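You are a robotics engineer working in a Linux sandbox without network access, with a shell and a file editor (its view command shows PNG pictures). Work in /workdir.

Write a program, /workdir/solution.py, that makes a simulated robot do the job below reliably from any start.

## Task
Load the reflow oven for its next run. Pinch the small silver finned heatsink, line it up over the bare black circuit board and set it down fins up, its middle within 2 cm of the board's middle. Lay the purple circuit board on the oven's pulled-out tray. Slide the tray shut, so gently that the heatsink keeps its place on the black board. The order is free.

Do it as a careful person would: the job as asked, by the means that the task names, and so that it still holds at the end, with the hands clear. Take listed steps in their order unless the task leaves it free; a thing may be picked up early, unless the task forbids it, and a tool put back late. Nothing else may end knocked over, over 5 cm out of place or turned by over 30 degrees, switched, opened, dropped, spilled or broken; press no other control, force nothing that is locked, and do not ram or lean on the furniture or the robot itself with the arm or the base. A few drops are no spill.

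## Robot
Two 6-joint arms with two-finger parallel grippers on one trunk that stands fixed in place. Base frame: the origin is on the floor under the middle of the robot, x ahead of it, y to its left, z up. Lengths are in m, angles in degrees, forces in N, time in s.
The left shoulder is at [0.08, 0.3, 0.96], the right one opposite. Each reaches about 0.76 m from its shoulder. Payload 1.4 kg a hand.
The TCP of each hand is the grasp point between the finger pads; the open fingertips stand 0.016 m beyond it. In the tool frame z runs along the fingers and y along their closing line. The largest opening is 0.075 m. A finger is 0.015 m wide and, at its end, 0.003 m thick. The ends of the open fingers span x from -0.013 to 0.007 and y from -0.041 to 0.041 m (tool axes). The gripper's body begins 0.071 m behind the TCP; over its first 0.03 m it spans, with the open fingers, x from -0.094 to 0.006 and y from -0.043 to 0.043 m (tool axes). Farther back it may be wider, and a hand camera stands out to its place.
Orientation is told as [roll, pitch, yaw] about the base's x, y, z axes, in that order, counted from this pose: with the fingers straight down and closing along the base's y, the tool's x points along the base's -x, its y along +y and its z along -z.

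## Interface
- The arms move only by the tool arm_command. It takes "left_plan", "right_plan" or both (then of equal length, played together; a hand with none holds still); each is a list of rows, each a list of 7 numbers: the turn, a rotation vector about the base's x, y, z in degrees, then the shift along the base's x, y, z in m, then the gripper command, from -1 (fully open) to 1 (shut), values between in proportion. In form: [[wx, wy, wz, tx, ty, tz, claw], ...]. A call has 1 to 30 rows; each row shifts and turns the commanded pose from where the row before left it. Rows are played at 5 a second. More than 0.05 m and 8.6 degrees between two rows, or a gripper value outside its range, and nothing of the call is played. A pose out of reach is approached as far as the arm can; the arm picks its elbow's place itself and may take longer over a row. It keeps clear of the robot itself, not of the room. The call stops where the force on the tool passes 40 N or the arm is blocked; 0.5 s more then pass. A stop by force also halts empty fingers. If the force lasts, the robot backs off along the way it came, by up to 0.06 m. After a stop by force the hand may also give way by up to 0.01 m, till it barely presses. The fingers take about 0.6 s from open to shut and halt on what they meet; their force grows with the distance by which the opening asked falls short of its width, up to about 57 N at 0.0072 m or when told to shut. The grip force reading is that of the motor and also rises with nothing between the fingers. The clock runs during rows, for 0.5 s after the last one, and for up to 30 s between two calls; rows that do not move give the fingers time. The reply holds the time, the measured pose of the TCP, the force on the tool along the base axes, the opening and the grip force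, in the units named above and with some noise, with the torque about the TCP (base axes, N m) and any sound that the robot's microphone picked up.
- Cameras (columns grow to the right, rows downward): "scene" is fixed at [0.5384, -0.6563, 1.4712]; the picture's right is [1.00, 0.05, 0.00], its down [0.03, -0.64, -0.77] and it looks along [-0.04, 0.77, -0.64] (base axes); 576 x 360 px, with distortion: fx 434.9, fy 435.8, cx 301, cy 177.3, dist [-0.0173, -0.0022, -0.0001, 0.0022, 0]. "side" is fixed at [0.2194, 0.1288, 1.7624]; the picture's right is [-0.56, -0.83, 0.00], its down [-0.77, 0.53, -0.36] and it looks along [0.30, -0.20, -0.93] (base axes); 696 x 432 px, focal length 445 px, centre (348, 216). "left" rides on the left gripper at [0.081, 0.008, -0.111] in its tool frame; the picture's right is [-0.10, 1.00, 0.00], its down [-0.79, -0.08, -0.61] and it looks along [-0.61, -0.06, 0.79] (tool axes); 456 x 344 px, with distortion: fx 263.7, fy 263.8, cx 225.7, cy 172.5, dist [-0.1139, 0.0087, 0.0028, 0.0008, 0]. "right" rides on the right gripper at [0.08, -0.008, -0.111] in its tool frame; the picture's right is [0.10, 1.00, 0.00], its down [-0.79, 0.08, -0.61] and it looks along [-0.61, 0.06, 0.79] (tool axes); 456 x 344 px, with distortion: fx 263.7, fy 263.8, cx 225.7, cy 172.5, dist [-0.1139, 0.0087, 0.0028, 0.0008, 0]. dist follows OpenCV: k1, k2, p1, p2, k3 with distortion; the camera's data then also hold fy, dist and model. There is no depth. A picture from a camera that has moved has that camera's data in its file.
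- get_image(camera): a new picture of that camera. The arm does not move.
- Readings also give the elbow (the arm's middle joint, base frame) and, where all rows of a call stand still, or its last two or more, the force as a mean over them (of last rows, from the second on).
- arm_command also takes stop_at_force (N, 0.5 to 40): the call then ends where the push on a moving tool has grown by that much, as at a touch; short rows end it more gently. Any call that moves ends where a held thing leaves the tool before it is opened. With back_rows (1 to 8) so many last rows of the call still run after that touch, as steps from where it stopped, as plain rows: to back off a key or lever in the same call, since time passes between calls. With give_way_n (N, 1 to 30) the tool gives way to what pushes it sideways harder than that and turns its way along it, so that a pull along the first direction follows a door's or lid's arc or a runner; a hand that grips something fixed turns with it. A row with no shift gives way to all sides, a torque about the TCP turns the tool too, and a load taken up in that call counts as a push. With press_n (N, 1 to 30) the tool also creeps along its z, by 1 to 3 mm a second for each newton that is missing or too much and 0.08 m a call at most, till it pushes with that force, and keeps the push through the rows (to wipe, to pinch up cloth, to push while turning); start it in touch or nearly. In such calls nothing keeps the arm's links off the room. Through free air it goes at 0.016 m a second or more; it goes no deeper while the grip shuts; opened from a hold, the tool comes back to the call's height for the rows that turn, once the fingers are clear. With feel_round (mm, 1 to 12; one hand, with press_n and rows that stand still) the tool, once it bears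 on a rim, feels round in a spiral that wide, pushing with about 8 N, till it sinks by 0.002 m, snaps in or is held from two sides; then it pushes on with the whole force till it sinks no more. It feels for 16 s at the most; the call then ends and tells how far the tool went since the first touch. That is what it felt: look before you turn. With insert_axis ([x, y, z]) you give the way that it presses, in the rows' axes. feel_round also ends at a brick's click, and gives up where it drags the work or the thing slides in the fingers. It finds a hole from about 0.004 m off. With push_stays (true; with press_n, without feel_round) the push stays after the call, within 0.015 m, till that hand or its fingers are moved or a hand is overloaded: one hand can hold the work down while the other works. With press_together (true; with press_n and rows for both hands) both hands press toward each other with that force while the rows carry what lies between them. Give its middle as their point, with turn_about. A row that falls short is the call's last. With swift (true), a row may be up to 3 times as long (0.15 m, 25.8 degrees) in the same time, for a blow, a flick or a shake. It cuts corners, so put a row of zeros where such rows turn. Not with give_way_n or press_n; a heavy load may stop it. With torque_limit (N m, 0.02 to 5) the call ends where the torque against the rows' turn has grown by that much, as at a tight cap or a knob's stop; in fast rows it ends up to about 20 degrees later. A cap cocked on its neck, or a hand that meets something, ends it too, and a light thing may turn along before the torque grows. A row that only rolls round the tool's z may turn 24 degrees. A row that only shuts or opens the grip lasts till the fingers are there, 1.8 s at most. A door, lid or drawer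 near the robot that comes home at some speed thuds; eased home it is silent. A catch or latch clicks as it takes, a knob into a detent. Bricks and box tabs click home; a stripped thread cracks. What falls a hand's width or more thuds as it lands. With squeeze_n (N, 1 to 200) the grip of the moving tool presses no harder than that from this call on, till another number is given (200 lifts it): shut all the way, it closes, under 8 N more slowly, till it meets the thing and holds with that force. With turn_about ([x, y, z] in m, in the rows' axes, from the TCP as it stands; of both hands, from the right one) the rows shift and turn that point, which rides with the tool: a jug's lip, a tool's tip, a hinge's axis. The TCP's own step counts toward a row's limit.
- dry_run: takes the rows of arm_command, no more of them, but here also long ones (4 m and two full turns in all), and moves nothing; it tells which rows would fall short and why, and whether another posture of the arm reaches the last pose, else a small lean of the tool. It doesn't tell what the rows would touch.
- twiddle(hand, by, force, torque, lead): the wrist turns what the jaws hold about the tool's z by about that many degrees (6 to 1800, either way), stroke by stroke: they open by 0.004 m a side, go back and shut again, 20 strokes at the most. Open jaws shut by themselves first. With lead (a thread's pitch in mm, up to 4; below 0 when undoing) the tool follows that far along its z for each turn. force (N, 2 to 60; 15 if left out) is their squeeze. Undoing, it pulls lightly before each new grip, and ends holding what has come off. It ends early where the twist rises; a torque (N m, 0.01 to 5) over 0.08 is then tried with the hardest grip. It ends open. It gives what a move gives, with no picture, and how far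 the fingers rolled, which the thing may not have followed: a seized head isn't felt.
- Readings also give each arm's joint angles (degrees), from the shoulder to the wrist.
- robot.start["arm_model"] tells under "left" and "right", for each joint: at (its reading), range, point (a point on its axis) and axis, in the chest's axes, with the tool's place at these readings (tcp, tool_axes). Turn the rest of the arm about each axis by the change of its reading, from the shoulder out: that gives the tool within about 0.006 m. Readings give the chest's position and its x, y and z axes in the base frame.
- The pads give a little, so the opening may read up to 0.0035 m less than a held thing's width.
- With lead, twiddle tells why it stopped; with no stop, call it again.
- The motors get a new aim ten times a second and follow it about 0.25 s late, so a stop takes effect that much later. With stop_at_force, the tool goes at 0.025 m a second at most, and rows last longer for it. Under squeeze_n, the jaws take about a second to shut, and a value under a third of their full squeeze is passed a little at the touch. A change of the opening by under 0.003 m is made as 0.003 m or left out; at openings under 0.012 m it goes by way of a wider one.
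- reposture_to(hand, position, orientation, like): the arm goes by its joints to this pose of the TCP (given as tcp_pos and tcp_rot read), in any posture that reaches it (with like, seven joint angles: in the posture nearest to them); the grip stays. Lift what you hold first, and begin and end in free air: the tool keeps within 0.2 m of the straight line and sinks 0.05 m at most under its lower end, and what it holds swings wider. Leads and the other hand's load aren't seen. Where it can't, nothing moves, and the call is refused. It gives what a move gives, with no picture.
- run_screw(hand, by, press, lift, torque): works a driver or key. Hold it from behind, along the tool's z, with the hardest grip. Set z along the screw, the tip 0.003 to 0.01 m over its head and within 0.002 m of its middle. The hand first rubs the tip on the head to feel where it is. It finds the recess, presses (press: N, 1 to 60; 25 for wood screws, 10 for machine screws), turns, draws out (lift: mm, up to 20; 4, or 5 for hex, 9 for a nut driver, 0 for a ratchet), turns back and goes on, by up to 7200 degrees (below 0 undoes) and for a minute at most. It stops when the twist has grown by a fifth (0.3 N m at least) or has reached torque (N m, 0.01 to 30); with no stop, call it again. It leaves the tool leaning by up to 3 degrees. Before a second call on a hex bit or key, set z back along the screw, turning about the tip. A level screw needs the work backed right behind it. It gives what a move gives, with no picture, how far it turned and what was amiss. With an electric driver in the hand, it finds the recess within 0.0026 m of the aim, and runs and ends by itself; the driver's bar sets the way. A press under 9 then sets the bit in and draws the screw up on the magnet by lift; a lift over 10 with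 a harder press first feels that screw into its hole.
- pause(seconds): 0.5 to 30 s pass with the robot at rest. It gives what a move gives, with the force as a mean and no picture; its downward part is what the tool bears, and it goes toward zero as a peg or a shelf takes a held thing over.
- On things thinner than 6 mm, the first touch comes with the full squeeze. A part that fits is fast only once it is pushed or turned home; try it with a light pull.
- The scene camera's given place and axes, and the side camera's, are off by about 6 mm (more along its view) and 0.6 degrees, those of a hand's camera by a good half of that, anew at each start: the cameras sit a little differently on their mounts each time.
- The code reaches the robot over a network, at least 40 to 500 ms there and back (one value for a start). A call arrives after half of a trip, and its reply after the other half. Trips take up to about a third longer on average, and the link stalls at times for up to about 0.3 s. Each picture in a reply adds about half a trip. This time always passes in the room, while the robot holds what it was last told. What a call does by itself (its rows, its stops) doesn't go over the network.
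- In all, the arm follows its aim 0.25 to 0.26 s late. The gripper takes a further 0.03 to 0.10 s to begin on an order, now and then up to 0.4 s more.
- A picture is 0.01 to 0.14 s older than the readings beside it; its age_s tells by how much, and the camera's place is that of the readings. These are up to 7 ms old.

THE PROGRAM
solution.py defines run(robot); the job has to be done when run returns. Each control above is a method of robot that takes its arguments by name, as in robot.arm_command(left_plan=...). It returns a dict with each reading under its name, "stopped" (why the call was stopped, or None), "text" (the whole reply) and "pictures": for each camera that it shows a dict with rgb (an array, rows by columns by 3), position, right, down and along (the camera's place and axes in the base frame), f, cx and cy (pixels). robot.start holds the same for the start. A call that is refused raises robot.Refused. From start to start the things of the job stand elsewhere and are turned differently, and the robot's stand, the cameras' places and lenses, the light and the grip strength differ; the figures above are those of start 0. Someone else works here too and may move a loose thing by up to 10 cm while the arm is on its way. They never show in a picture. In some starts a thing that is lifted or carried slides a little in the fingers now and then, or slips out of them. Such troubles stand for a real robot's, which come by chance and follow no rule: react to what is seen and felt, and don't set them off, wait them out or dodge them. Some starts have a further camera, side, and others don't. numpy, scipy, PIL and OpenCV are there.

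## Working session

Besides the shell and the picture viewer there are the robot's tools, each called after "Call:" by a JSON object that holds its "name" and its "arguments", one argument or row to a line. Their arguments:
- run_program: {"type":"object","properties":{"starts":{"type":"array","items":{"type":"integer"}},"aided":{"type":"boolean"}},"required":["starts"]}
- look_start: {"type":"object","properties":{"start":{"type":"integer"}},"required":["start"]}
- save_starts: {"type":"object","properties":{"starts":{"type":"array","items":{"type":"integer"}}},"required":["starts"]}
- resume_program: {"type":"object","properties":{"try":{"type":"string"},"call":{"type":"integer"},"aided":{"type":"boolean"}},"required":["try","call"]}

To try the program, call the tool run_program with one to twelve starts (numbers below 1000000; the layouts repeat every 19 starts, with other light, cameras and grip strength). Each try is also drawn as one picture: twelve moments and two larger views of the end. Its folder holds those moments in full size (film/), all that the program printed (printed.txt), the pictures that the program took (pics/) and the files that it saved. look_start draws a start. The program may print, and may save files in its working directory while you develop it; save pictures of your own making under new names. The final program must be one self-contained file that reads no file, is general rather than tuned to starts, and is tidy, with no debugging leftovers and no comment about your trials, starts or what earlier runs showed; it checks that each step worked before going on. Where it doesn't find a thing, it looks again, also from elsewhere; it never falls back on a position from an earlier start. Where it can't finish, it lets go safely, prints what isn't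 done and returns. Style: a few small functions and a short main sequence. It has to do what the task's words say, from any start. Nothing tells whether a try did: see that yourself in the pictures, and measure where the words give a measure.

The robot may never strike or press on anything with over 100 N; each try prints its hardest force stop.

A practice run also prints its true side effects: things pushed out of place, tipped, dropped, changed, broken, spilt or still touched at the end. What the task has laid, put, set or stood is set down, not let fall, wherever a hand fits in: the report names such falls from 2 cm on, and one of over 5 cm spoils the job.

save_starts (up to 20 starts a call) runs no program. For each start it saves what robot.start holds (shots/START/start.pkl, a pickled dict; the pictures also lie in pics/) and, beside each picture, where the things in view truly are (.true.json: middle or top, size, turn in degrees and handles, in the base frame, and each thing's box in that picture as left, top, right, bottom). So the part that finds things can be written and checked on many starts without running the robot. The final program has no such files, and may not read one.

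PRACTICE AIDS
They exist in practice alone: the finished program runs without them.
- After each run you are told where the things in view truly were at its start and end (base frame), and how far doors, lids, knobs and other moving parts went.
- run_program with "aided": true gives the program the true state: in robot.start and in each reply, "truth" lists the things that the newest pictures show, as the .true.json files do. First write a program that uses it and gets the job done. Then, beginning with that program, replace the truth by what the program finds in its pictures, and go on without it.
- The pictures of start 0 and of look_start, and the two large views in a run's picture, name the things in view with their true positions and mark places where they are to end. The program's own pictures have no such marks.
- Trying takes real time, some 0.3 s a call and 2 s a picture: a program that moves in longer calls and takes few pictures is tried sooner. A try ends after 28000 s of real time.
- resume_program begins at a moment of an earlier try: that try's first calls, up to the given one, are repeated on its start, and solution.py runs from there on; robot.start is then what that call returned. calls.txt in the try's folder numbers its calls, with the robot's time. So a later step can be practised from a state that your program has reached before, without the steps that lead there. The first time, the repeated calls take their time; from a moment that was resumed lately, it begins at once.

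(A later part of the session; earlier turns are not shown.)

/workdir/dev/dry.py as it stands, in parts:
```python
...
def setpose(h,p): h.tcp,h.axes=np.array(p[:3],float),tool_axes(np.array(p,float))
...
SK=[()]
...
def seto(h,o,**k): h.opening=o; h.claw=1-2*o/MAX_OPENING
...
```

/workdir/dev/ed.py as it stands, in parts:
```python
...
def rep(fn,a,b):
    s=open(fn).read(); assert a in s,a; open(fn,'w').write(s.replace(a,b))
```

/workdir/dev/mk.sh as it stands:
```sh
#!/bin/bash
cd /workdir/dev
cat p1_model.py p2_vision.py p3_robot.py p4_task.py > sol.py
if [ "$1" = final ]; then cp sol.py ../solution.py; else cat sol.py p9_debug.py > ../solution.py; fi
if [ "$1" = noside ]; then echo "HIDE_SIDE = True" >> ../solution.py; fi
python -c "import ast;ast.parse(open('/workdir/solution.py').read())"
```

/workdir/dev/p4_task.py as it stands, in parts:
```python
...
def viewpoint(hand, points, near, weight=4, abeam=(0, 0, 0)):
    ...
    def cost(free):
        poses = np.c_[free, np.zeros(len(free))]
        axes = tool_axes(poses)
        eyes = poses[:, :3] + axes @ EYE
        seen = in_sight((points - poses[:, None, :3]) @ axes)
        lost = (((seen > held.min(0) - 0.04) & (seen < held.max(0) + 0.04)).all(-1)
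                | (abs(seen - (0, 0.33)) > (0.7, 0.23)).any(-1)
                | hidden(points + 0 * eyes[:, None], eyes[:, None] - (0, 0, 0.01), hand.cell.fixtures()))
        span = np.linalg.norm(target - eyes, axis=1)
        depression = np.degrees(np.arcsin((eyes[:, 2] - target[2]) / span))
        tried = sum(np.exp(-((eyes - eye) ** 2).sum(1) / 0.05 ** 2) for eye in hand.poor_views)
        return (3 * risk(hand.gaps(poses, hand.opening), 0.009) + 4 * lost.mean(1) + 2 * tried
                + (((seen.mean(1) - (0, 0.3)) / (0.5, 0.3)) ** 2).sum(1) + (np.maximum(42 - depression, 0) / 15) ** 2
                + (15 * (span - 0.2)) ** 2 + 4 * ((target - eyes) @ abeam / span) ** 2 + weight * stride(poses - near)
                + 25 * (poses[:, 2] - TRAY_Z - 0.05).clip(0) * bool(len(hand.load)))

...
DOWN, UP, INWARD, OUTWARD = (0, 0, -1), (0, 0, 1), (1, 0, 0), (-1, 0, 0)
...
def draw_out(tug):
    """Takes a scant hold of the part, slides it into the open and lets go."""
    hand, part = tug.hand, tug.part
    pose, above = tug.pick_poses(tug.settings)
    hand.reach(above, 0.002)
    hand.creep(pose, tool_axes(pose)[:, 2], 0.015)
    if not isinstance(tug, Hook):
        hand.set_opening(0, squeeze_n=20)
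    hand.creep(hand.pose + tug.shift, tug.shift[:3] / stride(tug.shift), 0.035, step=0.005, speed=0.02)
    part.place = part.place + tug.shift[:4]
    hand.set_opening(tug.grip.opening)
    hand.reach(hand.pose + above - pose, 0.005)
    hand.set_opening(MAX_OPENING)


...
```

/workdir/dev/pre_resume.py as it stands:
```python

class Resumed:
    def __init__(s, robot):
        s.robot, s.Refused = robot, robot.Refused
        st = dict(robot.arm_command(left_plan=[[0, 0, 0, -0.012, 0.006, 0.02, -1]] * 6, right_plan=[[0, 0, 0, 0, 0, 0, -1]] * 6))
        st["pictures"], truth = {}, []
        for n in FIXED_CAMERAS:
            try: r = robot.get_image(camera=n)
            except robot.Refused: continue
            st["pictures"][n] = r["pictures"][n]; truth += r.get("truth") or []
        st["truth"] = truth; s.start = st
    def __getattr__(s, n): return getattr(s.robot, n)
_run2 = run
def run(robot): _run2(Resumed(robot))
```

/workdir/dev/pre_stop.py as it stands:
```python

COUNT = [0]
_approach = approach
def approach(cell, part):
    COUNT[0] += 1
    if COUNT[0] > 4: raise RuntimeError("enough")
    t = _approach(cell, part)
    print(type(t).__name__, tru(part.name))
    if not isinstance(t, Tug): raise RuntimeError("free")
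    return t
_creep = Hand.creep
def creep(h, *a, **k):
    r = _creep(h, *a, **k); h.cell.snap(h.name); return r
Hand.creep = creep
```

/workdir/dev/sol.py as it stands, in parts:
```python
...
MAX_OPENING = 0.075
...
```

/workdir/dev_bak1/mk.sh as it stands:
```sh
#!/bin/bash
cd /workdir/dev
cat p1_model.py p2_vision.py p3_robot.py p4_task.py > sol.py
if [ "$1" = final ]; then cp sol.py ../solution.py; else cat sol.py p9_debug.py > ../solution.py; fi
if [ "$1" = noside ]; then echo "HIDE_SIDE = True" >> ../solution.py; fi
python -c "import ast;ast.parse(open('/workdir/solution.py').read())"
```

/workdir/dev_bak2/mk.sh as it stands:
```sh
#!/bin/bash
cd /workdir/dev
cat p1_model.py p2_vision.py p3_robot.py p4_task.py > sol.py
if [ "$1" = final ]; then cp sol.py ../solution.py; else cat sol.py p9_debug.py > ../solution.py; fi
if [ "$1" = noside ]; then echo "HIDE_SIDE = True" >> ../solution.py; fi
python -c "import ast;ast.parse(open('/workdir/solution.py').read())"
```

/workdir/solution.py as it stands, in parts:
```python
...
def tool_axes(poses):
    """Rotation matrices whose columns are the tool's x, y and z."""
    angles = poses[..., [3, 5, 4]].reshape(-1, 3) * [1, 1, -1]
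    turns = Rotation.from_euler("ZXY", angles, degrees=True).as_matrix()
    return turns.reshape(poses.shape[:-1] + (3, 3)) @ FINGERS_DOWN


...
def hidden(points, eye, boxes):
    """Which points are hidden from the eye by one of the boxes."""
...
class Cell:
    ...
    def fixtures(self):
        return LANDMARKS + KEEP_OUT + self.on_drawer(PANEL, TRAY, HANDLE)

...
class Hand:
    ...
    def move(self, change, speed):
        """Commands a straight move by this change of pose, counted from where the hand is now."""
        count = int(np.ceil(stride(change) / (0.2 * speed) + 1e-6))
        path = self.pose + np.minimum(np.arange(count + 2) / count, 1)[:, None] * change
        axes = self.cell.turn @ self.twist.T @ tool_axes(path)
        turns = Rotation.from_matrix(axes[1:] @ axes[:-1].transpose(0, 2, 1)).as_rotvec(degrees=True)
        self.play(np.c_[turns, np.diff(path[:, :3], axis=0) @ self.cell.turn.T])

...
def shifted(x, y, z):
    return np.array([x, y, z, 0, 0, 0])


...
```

View /tmp/a.png

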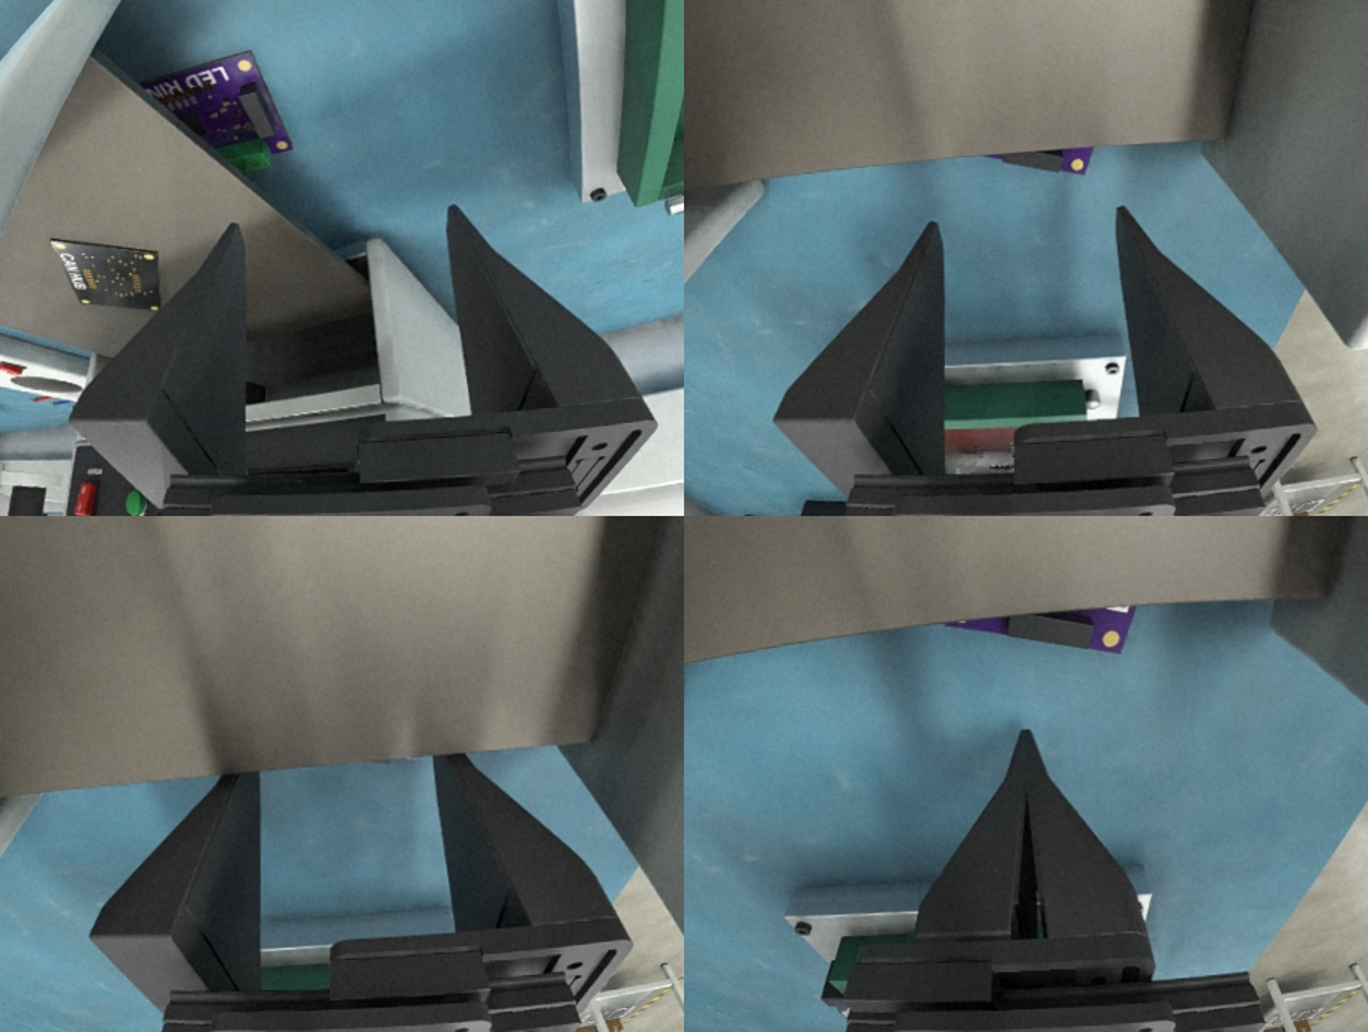

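```bash
cd /workdir/dev && cat ed.py && python - <<'E'
from ed import *
rep('p4_task.py','''                | hidden(points + 0 * eyes[:, None], eyes[:, None] - (0, 0, 0.01), hand.cell.fixtures()))
''','''                | hidden(points + 0 * eyes[:, None], eyes[:, None] - (0, 0, 0.01), hand.cell.fixtures())).mean(1)
''')
rep('p4_task.py',"+ 4 * lost.mean(1) + 2 * tried","+ 4 * lost + 20 * lost ** 3 + 2 * tried")
rep('p4_task.py','''    hand.creep(pose, tool_axes(pose)[:, 2], 0.015)
''','''    hand.creep(pose, tool_axes(pose)[:, 2], 0.015)
    hand.move(shifted(0, 0, hand.creep(pose - shifted(0, 0, 0.01), DOWN, 0.005)), 0.05)
''')
E
./mk.sh && cat pre_resume.py pre_stop.py >> ../solution.py
```

```text
def sub(fn,a,b,new):
    s=open(fn).read(); i=s.index(a); j=s.index(b,i) if b else len(s); open(fn,'w').write(s[:i]+new+s[j:])
def rep(fn,a,b):
    s=open(fn).read(); assert a in s,a; open(fn,'w').write(s.replace(a,b))
```

Call:
{"name": "resume_program", "arguments": {
  "try": "016_start4",
  "call": 24,
  "aided": true
}}

```text
start 4: the program ran to its end; ended at 250 s after 110 calls; force stops 0; side effects: none; picture: runs/027_start4/film.png
truly, at the start (base frame, m): heatsink middle [0.406, -0.256, 0.861], turned -10.0 degrees; bare bus board middle [0.496, 0.116, 0.887], turned -49.0 degrees; lighting board middle [0.444, 0.306, 0.857], turned -104.0 degrees; reflow oven tray top [0.49, 0.1, 0.886], turned -90.0 degrees; reflow oven drawer middle [0.445, 0.1, 0.899], slid to 0.2 (shut 0.0, open 0.2); stencil printer lid middle [0.503, 0.52, 0.884], turned to -0.0 degrees (shut 0.0, open 100.0); inspection microscope save button middle [0.555, -0.34, 0.883], slid to -0.0 (shut 0.0, open 0.003); inspection microscope  switch middle [0.565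, -0.212, 0.885], turned to -7.0 degrees (shut -7.0, open 7.0); stencil squeegee middle [0.519, 0.59, 0.913], slid to 0.0 (shut 0.0, open 0.14); crimper lever middle [0.453, -0.55, 1.033], turned to -38.0 degrees (shut -38.0, open 2.0); reflow oven start button middle [0.586, 0.05, 1.022], slid to -0.0 (shut 0.0, open 0.003); inspection microscope middle [0.65, -0.28, 1.015], turned -90.0 degrees; reflow oven power switch middle [0.584, -0.02, 1.022], turned to -7.0 degrees (shut -7.0, open 7.0); microscope head middle [0.662, -0.28, 1.072], slid to 0.0 (shut 0.0, open 0.03); reflow oven middle [0.74, 0.1, 0.955], turned -90.0 degrees
truly, at the end (base frame, m): heatsink middle [0.406, -0.256, 0.861], turned -10.0 degrees; bare bus board middle [0.496, 0.116, 0.887], turned -49.0 degrees; lighting board middle [0.453, 0.269, 0.857], turned -108.0 degrees; reflow oven tray top [0.49, 0.1, 0.886], turned -90.0 degrees; reflow oven drawer middle [0.445, 0.1, 0.899], slid to 0.2 (shut 0.0, open 0.2); stencil printer lid middle [0.503, 0.52, 0.884], turned to -0.0 degrees (shut 0.0, open 100.0); crimper lever middle [0.453, -0.55, 1.033], turned to -38.0 degrees (shut -38.0, open 2.0); stencil squeegee middle [0.519, 0.59, 0.913], slid to 0.0 (shut 0.0, open 0.14); reflow oven start button middle [0.586, 0.05, 1.022], slid to -0.0 (shut 0.0, open 0.003); inspection microscope save button middle [0.555, -0.34, 0.883], slid to -0.0 (shut 0.0, open 0.003); inspection microscope  switch middle [0.565, -0.212, 0.885], turned to -7.0 degrees (shut -7.0, open 7.0); reflow oven middle [0.74, 0.1, 0.955], turned -90.0 degrees; reflow oven power switch middle [0.584, -0.02, 1.022], turned to -7.0 degrees (shut -7.0, open 7.0); microscope head middle [0.662, -0.28, 1.072], slid to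 0.0 (shut 0.0, open 0.03); inspection microscope middle [0.65, -0.28, 1.015], turned -90.0 degrees
truly, parts that move: reflow oven drawer slides from 0 (shut) to 200 (open) mm: 200 at the start, 200 to 200 on the way, 200 at the end; stencil printer lid turns from 0 (shut) to 100 (open) degrees: -0 at the start, -0 to -0 on the way, -0 at the end; inspection microscope save button slides from 0 (shut) to 3 (open) mm: -0 at the start, -0 to -0 on the way, -0 at the end; inspection microscope  switch turns from -7 (shut) to 7 (open) degrees: -7 at the start, -7 to -7 on the way, -7 at the end; stencil squeegee slides from 0 (shut) to 140 (open) mm: 0 at the start, 0 to 0 on the way, 0 at the end; crimper lever turns from -38 (shut) to 2 (open) degrees: -38 at the start, -38 to -38 on the way, -38 at the end; reflow oven start button slides from 0 (shut) to 3 (open) mm: -0 at the start, -0 to -0 on the way, -0 at the end; reflow oven power switch turns from -7 (shut) to 7 (open) degrees: -7 at the start, -7 to -7 on the way, -7 at the end
Tug true [-37 128 857][-107]
Transfer true [-37 169 857][-108]
3, in approach
    if not isinstance(t, Tug): raise RuntimeError("free")
                               ^^^^^^^^^^^^^^^^^^^^^^^^^^
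RuntimeError: free

calls 108 cpu 27
```

```bash
cd /workdir/runs && grep -v "^\[[0-9]*\]   \(reg\|search\)" 027_start4/notes.txt | cut -c1-160 | head -40
```

```text
[4] travel left [-202  229 1050][ 0 20  0] off [-2  0 -5][ 0 -1  0] least 57
[11] travel left [ -9 208 934][-59  43   0] off [2 4 2][0 0 1] least 42
[12]   measure purpl True q0.72 dep27 d24 moved [ 1 -2 -3] [-0.2  0.9] [-37 127 850][-107] true [-37 128 857][-107]
[12] plan left purple board TUG head 0 [ 0.046  0.044 90.185  0.     0.   ] cost 0.40 gaps 8 [ 0 45]
[13] travel left [ -3 216 927][-54  38   0] off [ 0 -1  5][-2  3 -1] least 44
[14]   measure purpl True q0.71 dep28 d23 moved [ 0 -1 -2] [0.3 1.5] [-37 127 850][-107] true [-37 128 857][-107]
[15] opening left 64 -> 64
[25] travel left [-26 166 910][90  0  0] off [ 0 -1  1][0 0 0] least 11
[26]   measure purpl False q0.00 [-37 127 850][-107] true [-37 128 857][-107]
[27] opening left 75 -> 75
[27] plan left purple board TUG head 0 [ 0.051  0.044 89.863  0.     0.   ] cost 0.39 gaps 9 [ 0 45]
[37] travel left [ -3 213 927][-50  39   0] off [1 4 2][0 0 0] least 9
[38]   measure purpl True q0.76 dep33 d23 moved [ 2 -5 -5] [0.1 1.2] [-39 128 850][-107] true [-37 128 857][-107]
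[39] opening left 64 -> 64
[47] travel left [-23 167 910][90  0  0] off [1 0 0][0 0 0] least 13
[48]   measure purpl False q0.00 [-39 128 850][-107] true [-37 128 857][-107]
[48] PRINT Tug true [-37 128 857][-107]
[64] creep left [ 0.  0. -1.] off [0 0 0][0 0 0] wound 0
[70] creep left (0, 0, -1) off [0 0 1][0 0 0] wound 6
[73] opening left 0 -> 26
[84] creep left [0. 1. 0.] off [-1  0  0][0 0 0] wound 1
[86] opening left 64 -> 64
[89] opening left 75 -> 75
[89] drawn [-39 173 850][-107] true [-37 169 857][-108]
[95] travel left [-202  229 1050][ 0 20  0] off [ 0  2 -2][1 0 0] least 31
[99] plan left purple board free head 90 [ 5.785  0.001 16.193  0.144 -0.041 -0.083 -8.782  2.928  1.264  0.15 ] cost 1.53 gaps 15 15
[102] travel left [-23 233 932][-25  23   0] off [1 0 1][0 0 0] least 35
[103]   measure purpl True q0.91 dep44 d21 moved [ 0  0 -2] [0.1 0.3] [-37 170 850][-108] true [-37 169 857][-108]
[104] opening left 32 -> 33
[107] travel left [-39 210 910][-12  16   0] off [-2 -1 -1][0 0 0] least 28
[108]   measure purpl True q0.93 dep48 d19 moved [-1  2  6] [1.1 1. ] [-37 169 850][-108] true [-37 169 857][-108]
[108] PRINT Transfer true [-37 169 857][-108]
[108] Traceback (most recent call last):
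  File "solution.py", line 1463, in run
    _run(Spy(robot))
    ~~~~^^^^^^^^^^^^
  File "solution.py", line 1377, in run
    undone = [f"the {part.name} is not in place" for part in load_tray(cell)]
                                                             ~~~~~~~~~^^^^^^
  File "solution.py", line 1314, in load_tray
```

```bash
cd /workdir/dev && cat dry.py && time python dry.py 2>&1 | tail -45
```

```text
# the job with an ideal robot and perfect knowledge: checks planning only
import lib, sys, time, pickle
import sol
from sol import *
from tp import mkcell, mm
from multiprocessing import Pool
ST=[]
def setpose(h,p): h.tcp,h.axes=np.array(p[:3],float),tool_axes(np.array(p,float))
def reach(h,p,*a,**k):
    path=np.linspace(h.pose,p,30); ST.append((h.gaps(path,h.opening,SK[0])[:,:-1].min(), path[:,2].max() if len(h.load) else 0)); setpose(h,p)
SK=[()]
Hand.reach=reach
Hand.glide=lambda h,s,e,skip,speed:(SK.__setitem__(0,skip),reach(h,e))
def seto(h,o,**k): h.opening=o; h.claw=1-2*o/MAX_OPENING
Hand.set_opening=seto
sol.rise=lambda h,z: setpose(h,h.pose+shifted(0,0,z))
_opt=sol.optimise; N=[0]
def opt(cost,low,high,first,*a,**k):
    if len(low)==10 and first in (400,800) and a[0]==12: N[0]+=1
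    return _opt(cost,low,high,first,*a,**k)
sol.optimise=opt
def job(c,p):
    t=choose_transfer(c,p); h=t.hand; ST.clear(); N[0]=0
    bring(h,viewpoint(h,p.points(p.place),t.pick_poses(t.settings)[1])[0]); seto(h,t.grip.opening)
    pose,above=t.pick_poses(t.settings); h.travel(above); setpose(h,pose); seto(h,t.grip.width)
    if isinstance(t,Tug):
        p.place=p.place+t.shift[:4]; setpose(h,above+t.shift); seto(h,.075); h.park(); return 'tug '+job(c,p)
    p0=p.place; SK[0]=[p]; n=len(ST); pick(t); del ST[n:]; sh=mm(p.place[:2]-p0[:2])
    if t.base: h.travel(viewpoint(h,c.black.points(c.black.place),t.put_poses(t.settings)[1])[0],[p])
    assert t.plan().can_put()
    h.travel(t.put_poses(t.settings)[1],[p]); h.load=NO_LOAD; p.place=t.places(t.settings); seto(h,.075); h.park()
    S=np.array(ST); s=f"{p.name[:4]} {h.name[0]} sh{sh} g{mm(S[:,0].min())} z{mm(S[:,1].max())} r{N[0]}"
    return s+(' > '+job(c,p) if p.base and not t.base else '')
def one(s):
    c=mkcell(s); out=[]; t0=time.process_time()
    for h in c.hands: h.park()
    for p in (c.purple,c.heatsink):
        try: out.append(job(c,p))
        except (Setback,AssertionError) as e:
            out.append(f'FAIL {e}')
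            for h in c.hands: h.load=NO_LOAD
    return f"{s} "+' | '.join(out)+f' cpu{time.process_time()-t0:.0f}'
if __name__=='__main__':
    with Pool(2) as P: print("\n".join(P.map(one,list(map(int,sys.argv[1:])) or range(19))))
    reply = self.cell.robot.arm_command(**{self.name + "_plan": plan}, **options)
            ^^^^^^^^^^^^^^^^^^^^^^^^^^^
AttributeError: 'R' object has no attribute 'arm_command'

During handling of the above exception, another exception occurred:

Traceback (most recent call last):
  File "/workdir/dev/dry.py", line 38, in one
    try: out.append(job(c,p))
                    ~~~^^^^^
  File "/workdir/dev/dry.py", line 28, in job
    p0=p.place; SK[0]=[p]; n=len(ST); pick(t); del ST[n:]; sh=mm(p.place[:2]-p0[:2])
                                      ~~~~^^^
  File "/workdir/dev/sol.py", line 1215, in pick
    if lower(hand, *transfer.pick_poses(transfer.settings), 0.001) > 0.006:
       ~~~~~^^^^^^^^^^^^^^^^^^^^^^^^^^^^^^^^^^^^^^^^^^^^^^^^^^^^^^
  File "/workdir/dev/sol.py", line 1171, in lower
    hand.move(0.6 * (pose - above), 0.05)
    ~~~~~~~~~^^^^^^^^^^^^^^^^^^^^^^^^^^^^
  File "/workdir/dev/sol.py", line 715, in move
    self.play(np.c_[turns, np.diff(path[:, :3], axis=0) @ self.cell.turn.T])
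    ~~~~~~~~~^^^^^^^^^^^^^^^^^^^^^^^^^^^^^^^^^^^^^^^^^^^^^^^^^^^^^^^^^^^^^^^
  File "/workdir/dev/sol.py", line 701, in play
    except self.cell.robot.Refused as refusal:
           ^^^^^^^^^^^^^^^^^^^^^^^
AttributeError: 'R' object has no attribute 'Refused'
"""

The above exception was the direct cause of the following exception:

Traceback (most recent call last):
  File "/workdir/dev/dry.py", line 44, in <module>
    with Pool(2) as P: print("\n".join(P.map(one,list(map(int,sys.argv[1:])) or range(19))))
                                       ~~~~~^^^^^^^^^^^^^^^^^^^^^^^^^^^^^^^^^^^^^^^^^^^^^^
AttributeError: 'R' object has no attribute 'Refused'
real	0m9.946s
user	0m16.789s
sys	0m0.711s
```

```bash
cd /workdir/dev && python - <<'E'
from ed import *
rep('dry.py',"def seto(h,o,**k): h.opening=o; h.claw=1-2*o/MAX_OPENING","W=[0]\ndef seto(h,o,**k): h.opening=o or W[0]; h.claw=1-2*o/MAX_OPENING\nsol.lower=lambda h,p,a,d:(setpose(h,p),0)[1]")
rep('dry.py',"p0=p.place; SK[0]=[p];","p0=p.place; SK[0]=[p]; W[0]=t.grip.width;")
E
time python dry.py 2>&1 | tail -25
```

```text
0 purp l sh[-5 15] g10 z945 r0 | heat r sh[  5 -10] g5 z977 r0 cpu6
1 purp l sh[ 0 10] g10 z947 r0 | heat r sh[0 0] g11 z964 r0 cpu6
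2 purp l sh[0 0] g11 z947 r0 | heat r sh[  0 -15] g9 z984 r0 cpu6
3 purp l sh[-5  0] g16 z946 r0 | heat r sh[0 0] g8 z979 r0 cpu6
4 purp l sh[ 0 15] g12 z946 r0 | heat r sh[0 0] g16 z976 r0 cpu6
5 purp l sh[ 0 30] g2 z946 r0 | heat r sh[-10   0] g11 z978 r0 cpu6
6 purp l sh[-10   5] g15 z947 r0 | heat r sh[0 0] g12 z982 r0 cpu6
7 purp l sh[-10  -5] g10 z947 r0 | heat r sh[0 0] g12 z975 r0 cpu6
8 purp l sh[  0 -10] g15 z947 r0 | heat r sh[ 0 -5] g14 z972 r0 cpu6
9 purp l sh[0 0] g9 z946 r0 | heat r sh[-5  0] g23 z957 r0 cpu6
10 purp l sh[0 0] g15 z947 r0 | heat r sh[0 0] g8 z975 r0 cpu6
11 purp l sh[  0 -10] g3 z945 r0 | heat r sh[0 0] g16 z964 r0 cpu6
12 purp l sh[ -5 -10] g15 z946 r0 | heat r sh[0 0] g12 z966 r0 cpu6
13 purp l sh[-5 25] g11 z947 r0 | heat r sh[0 0] g12 z977 r0 cpu6
14 purp l sh[-5  0] g7 z946 r0 | heat r sh[0 0] g20 z961 r0 cpu6
15 purp l sh[-5  5] g10 z947 r0 | heat r sh[0 0] g10 z986 r0 cpu7
16 purp l sh[ 5 10] g12 z947 r0 | heat r sh[0 0] g11 z971 r0 cpu6
17 purp l sh[ 0 10] g12 z946 r0 | heat r sh[0 0] g11 z967 r0 cpu6
18 purp l sh[ 0 20] g9 z1023 r0 | heat r sh[ 0 -5] g13 z968 r0 cpu7
real	1m1.220s
user	1m53.061s
sys	0m2.845s
```

```bash
cd /workdir/dev && ./mk.sh && rm -rf ../dev_bak3 && mkdir ../dev_bak3 && cp p*.py mk.sh ../dev_bak3/
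```

```text
(no output)
```

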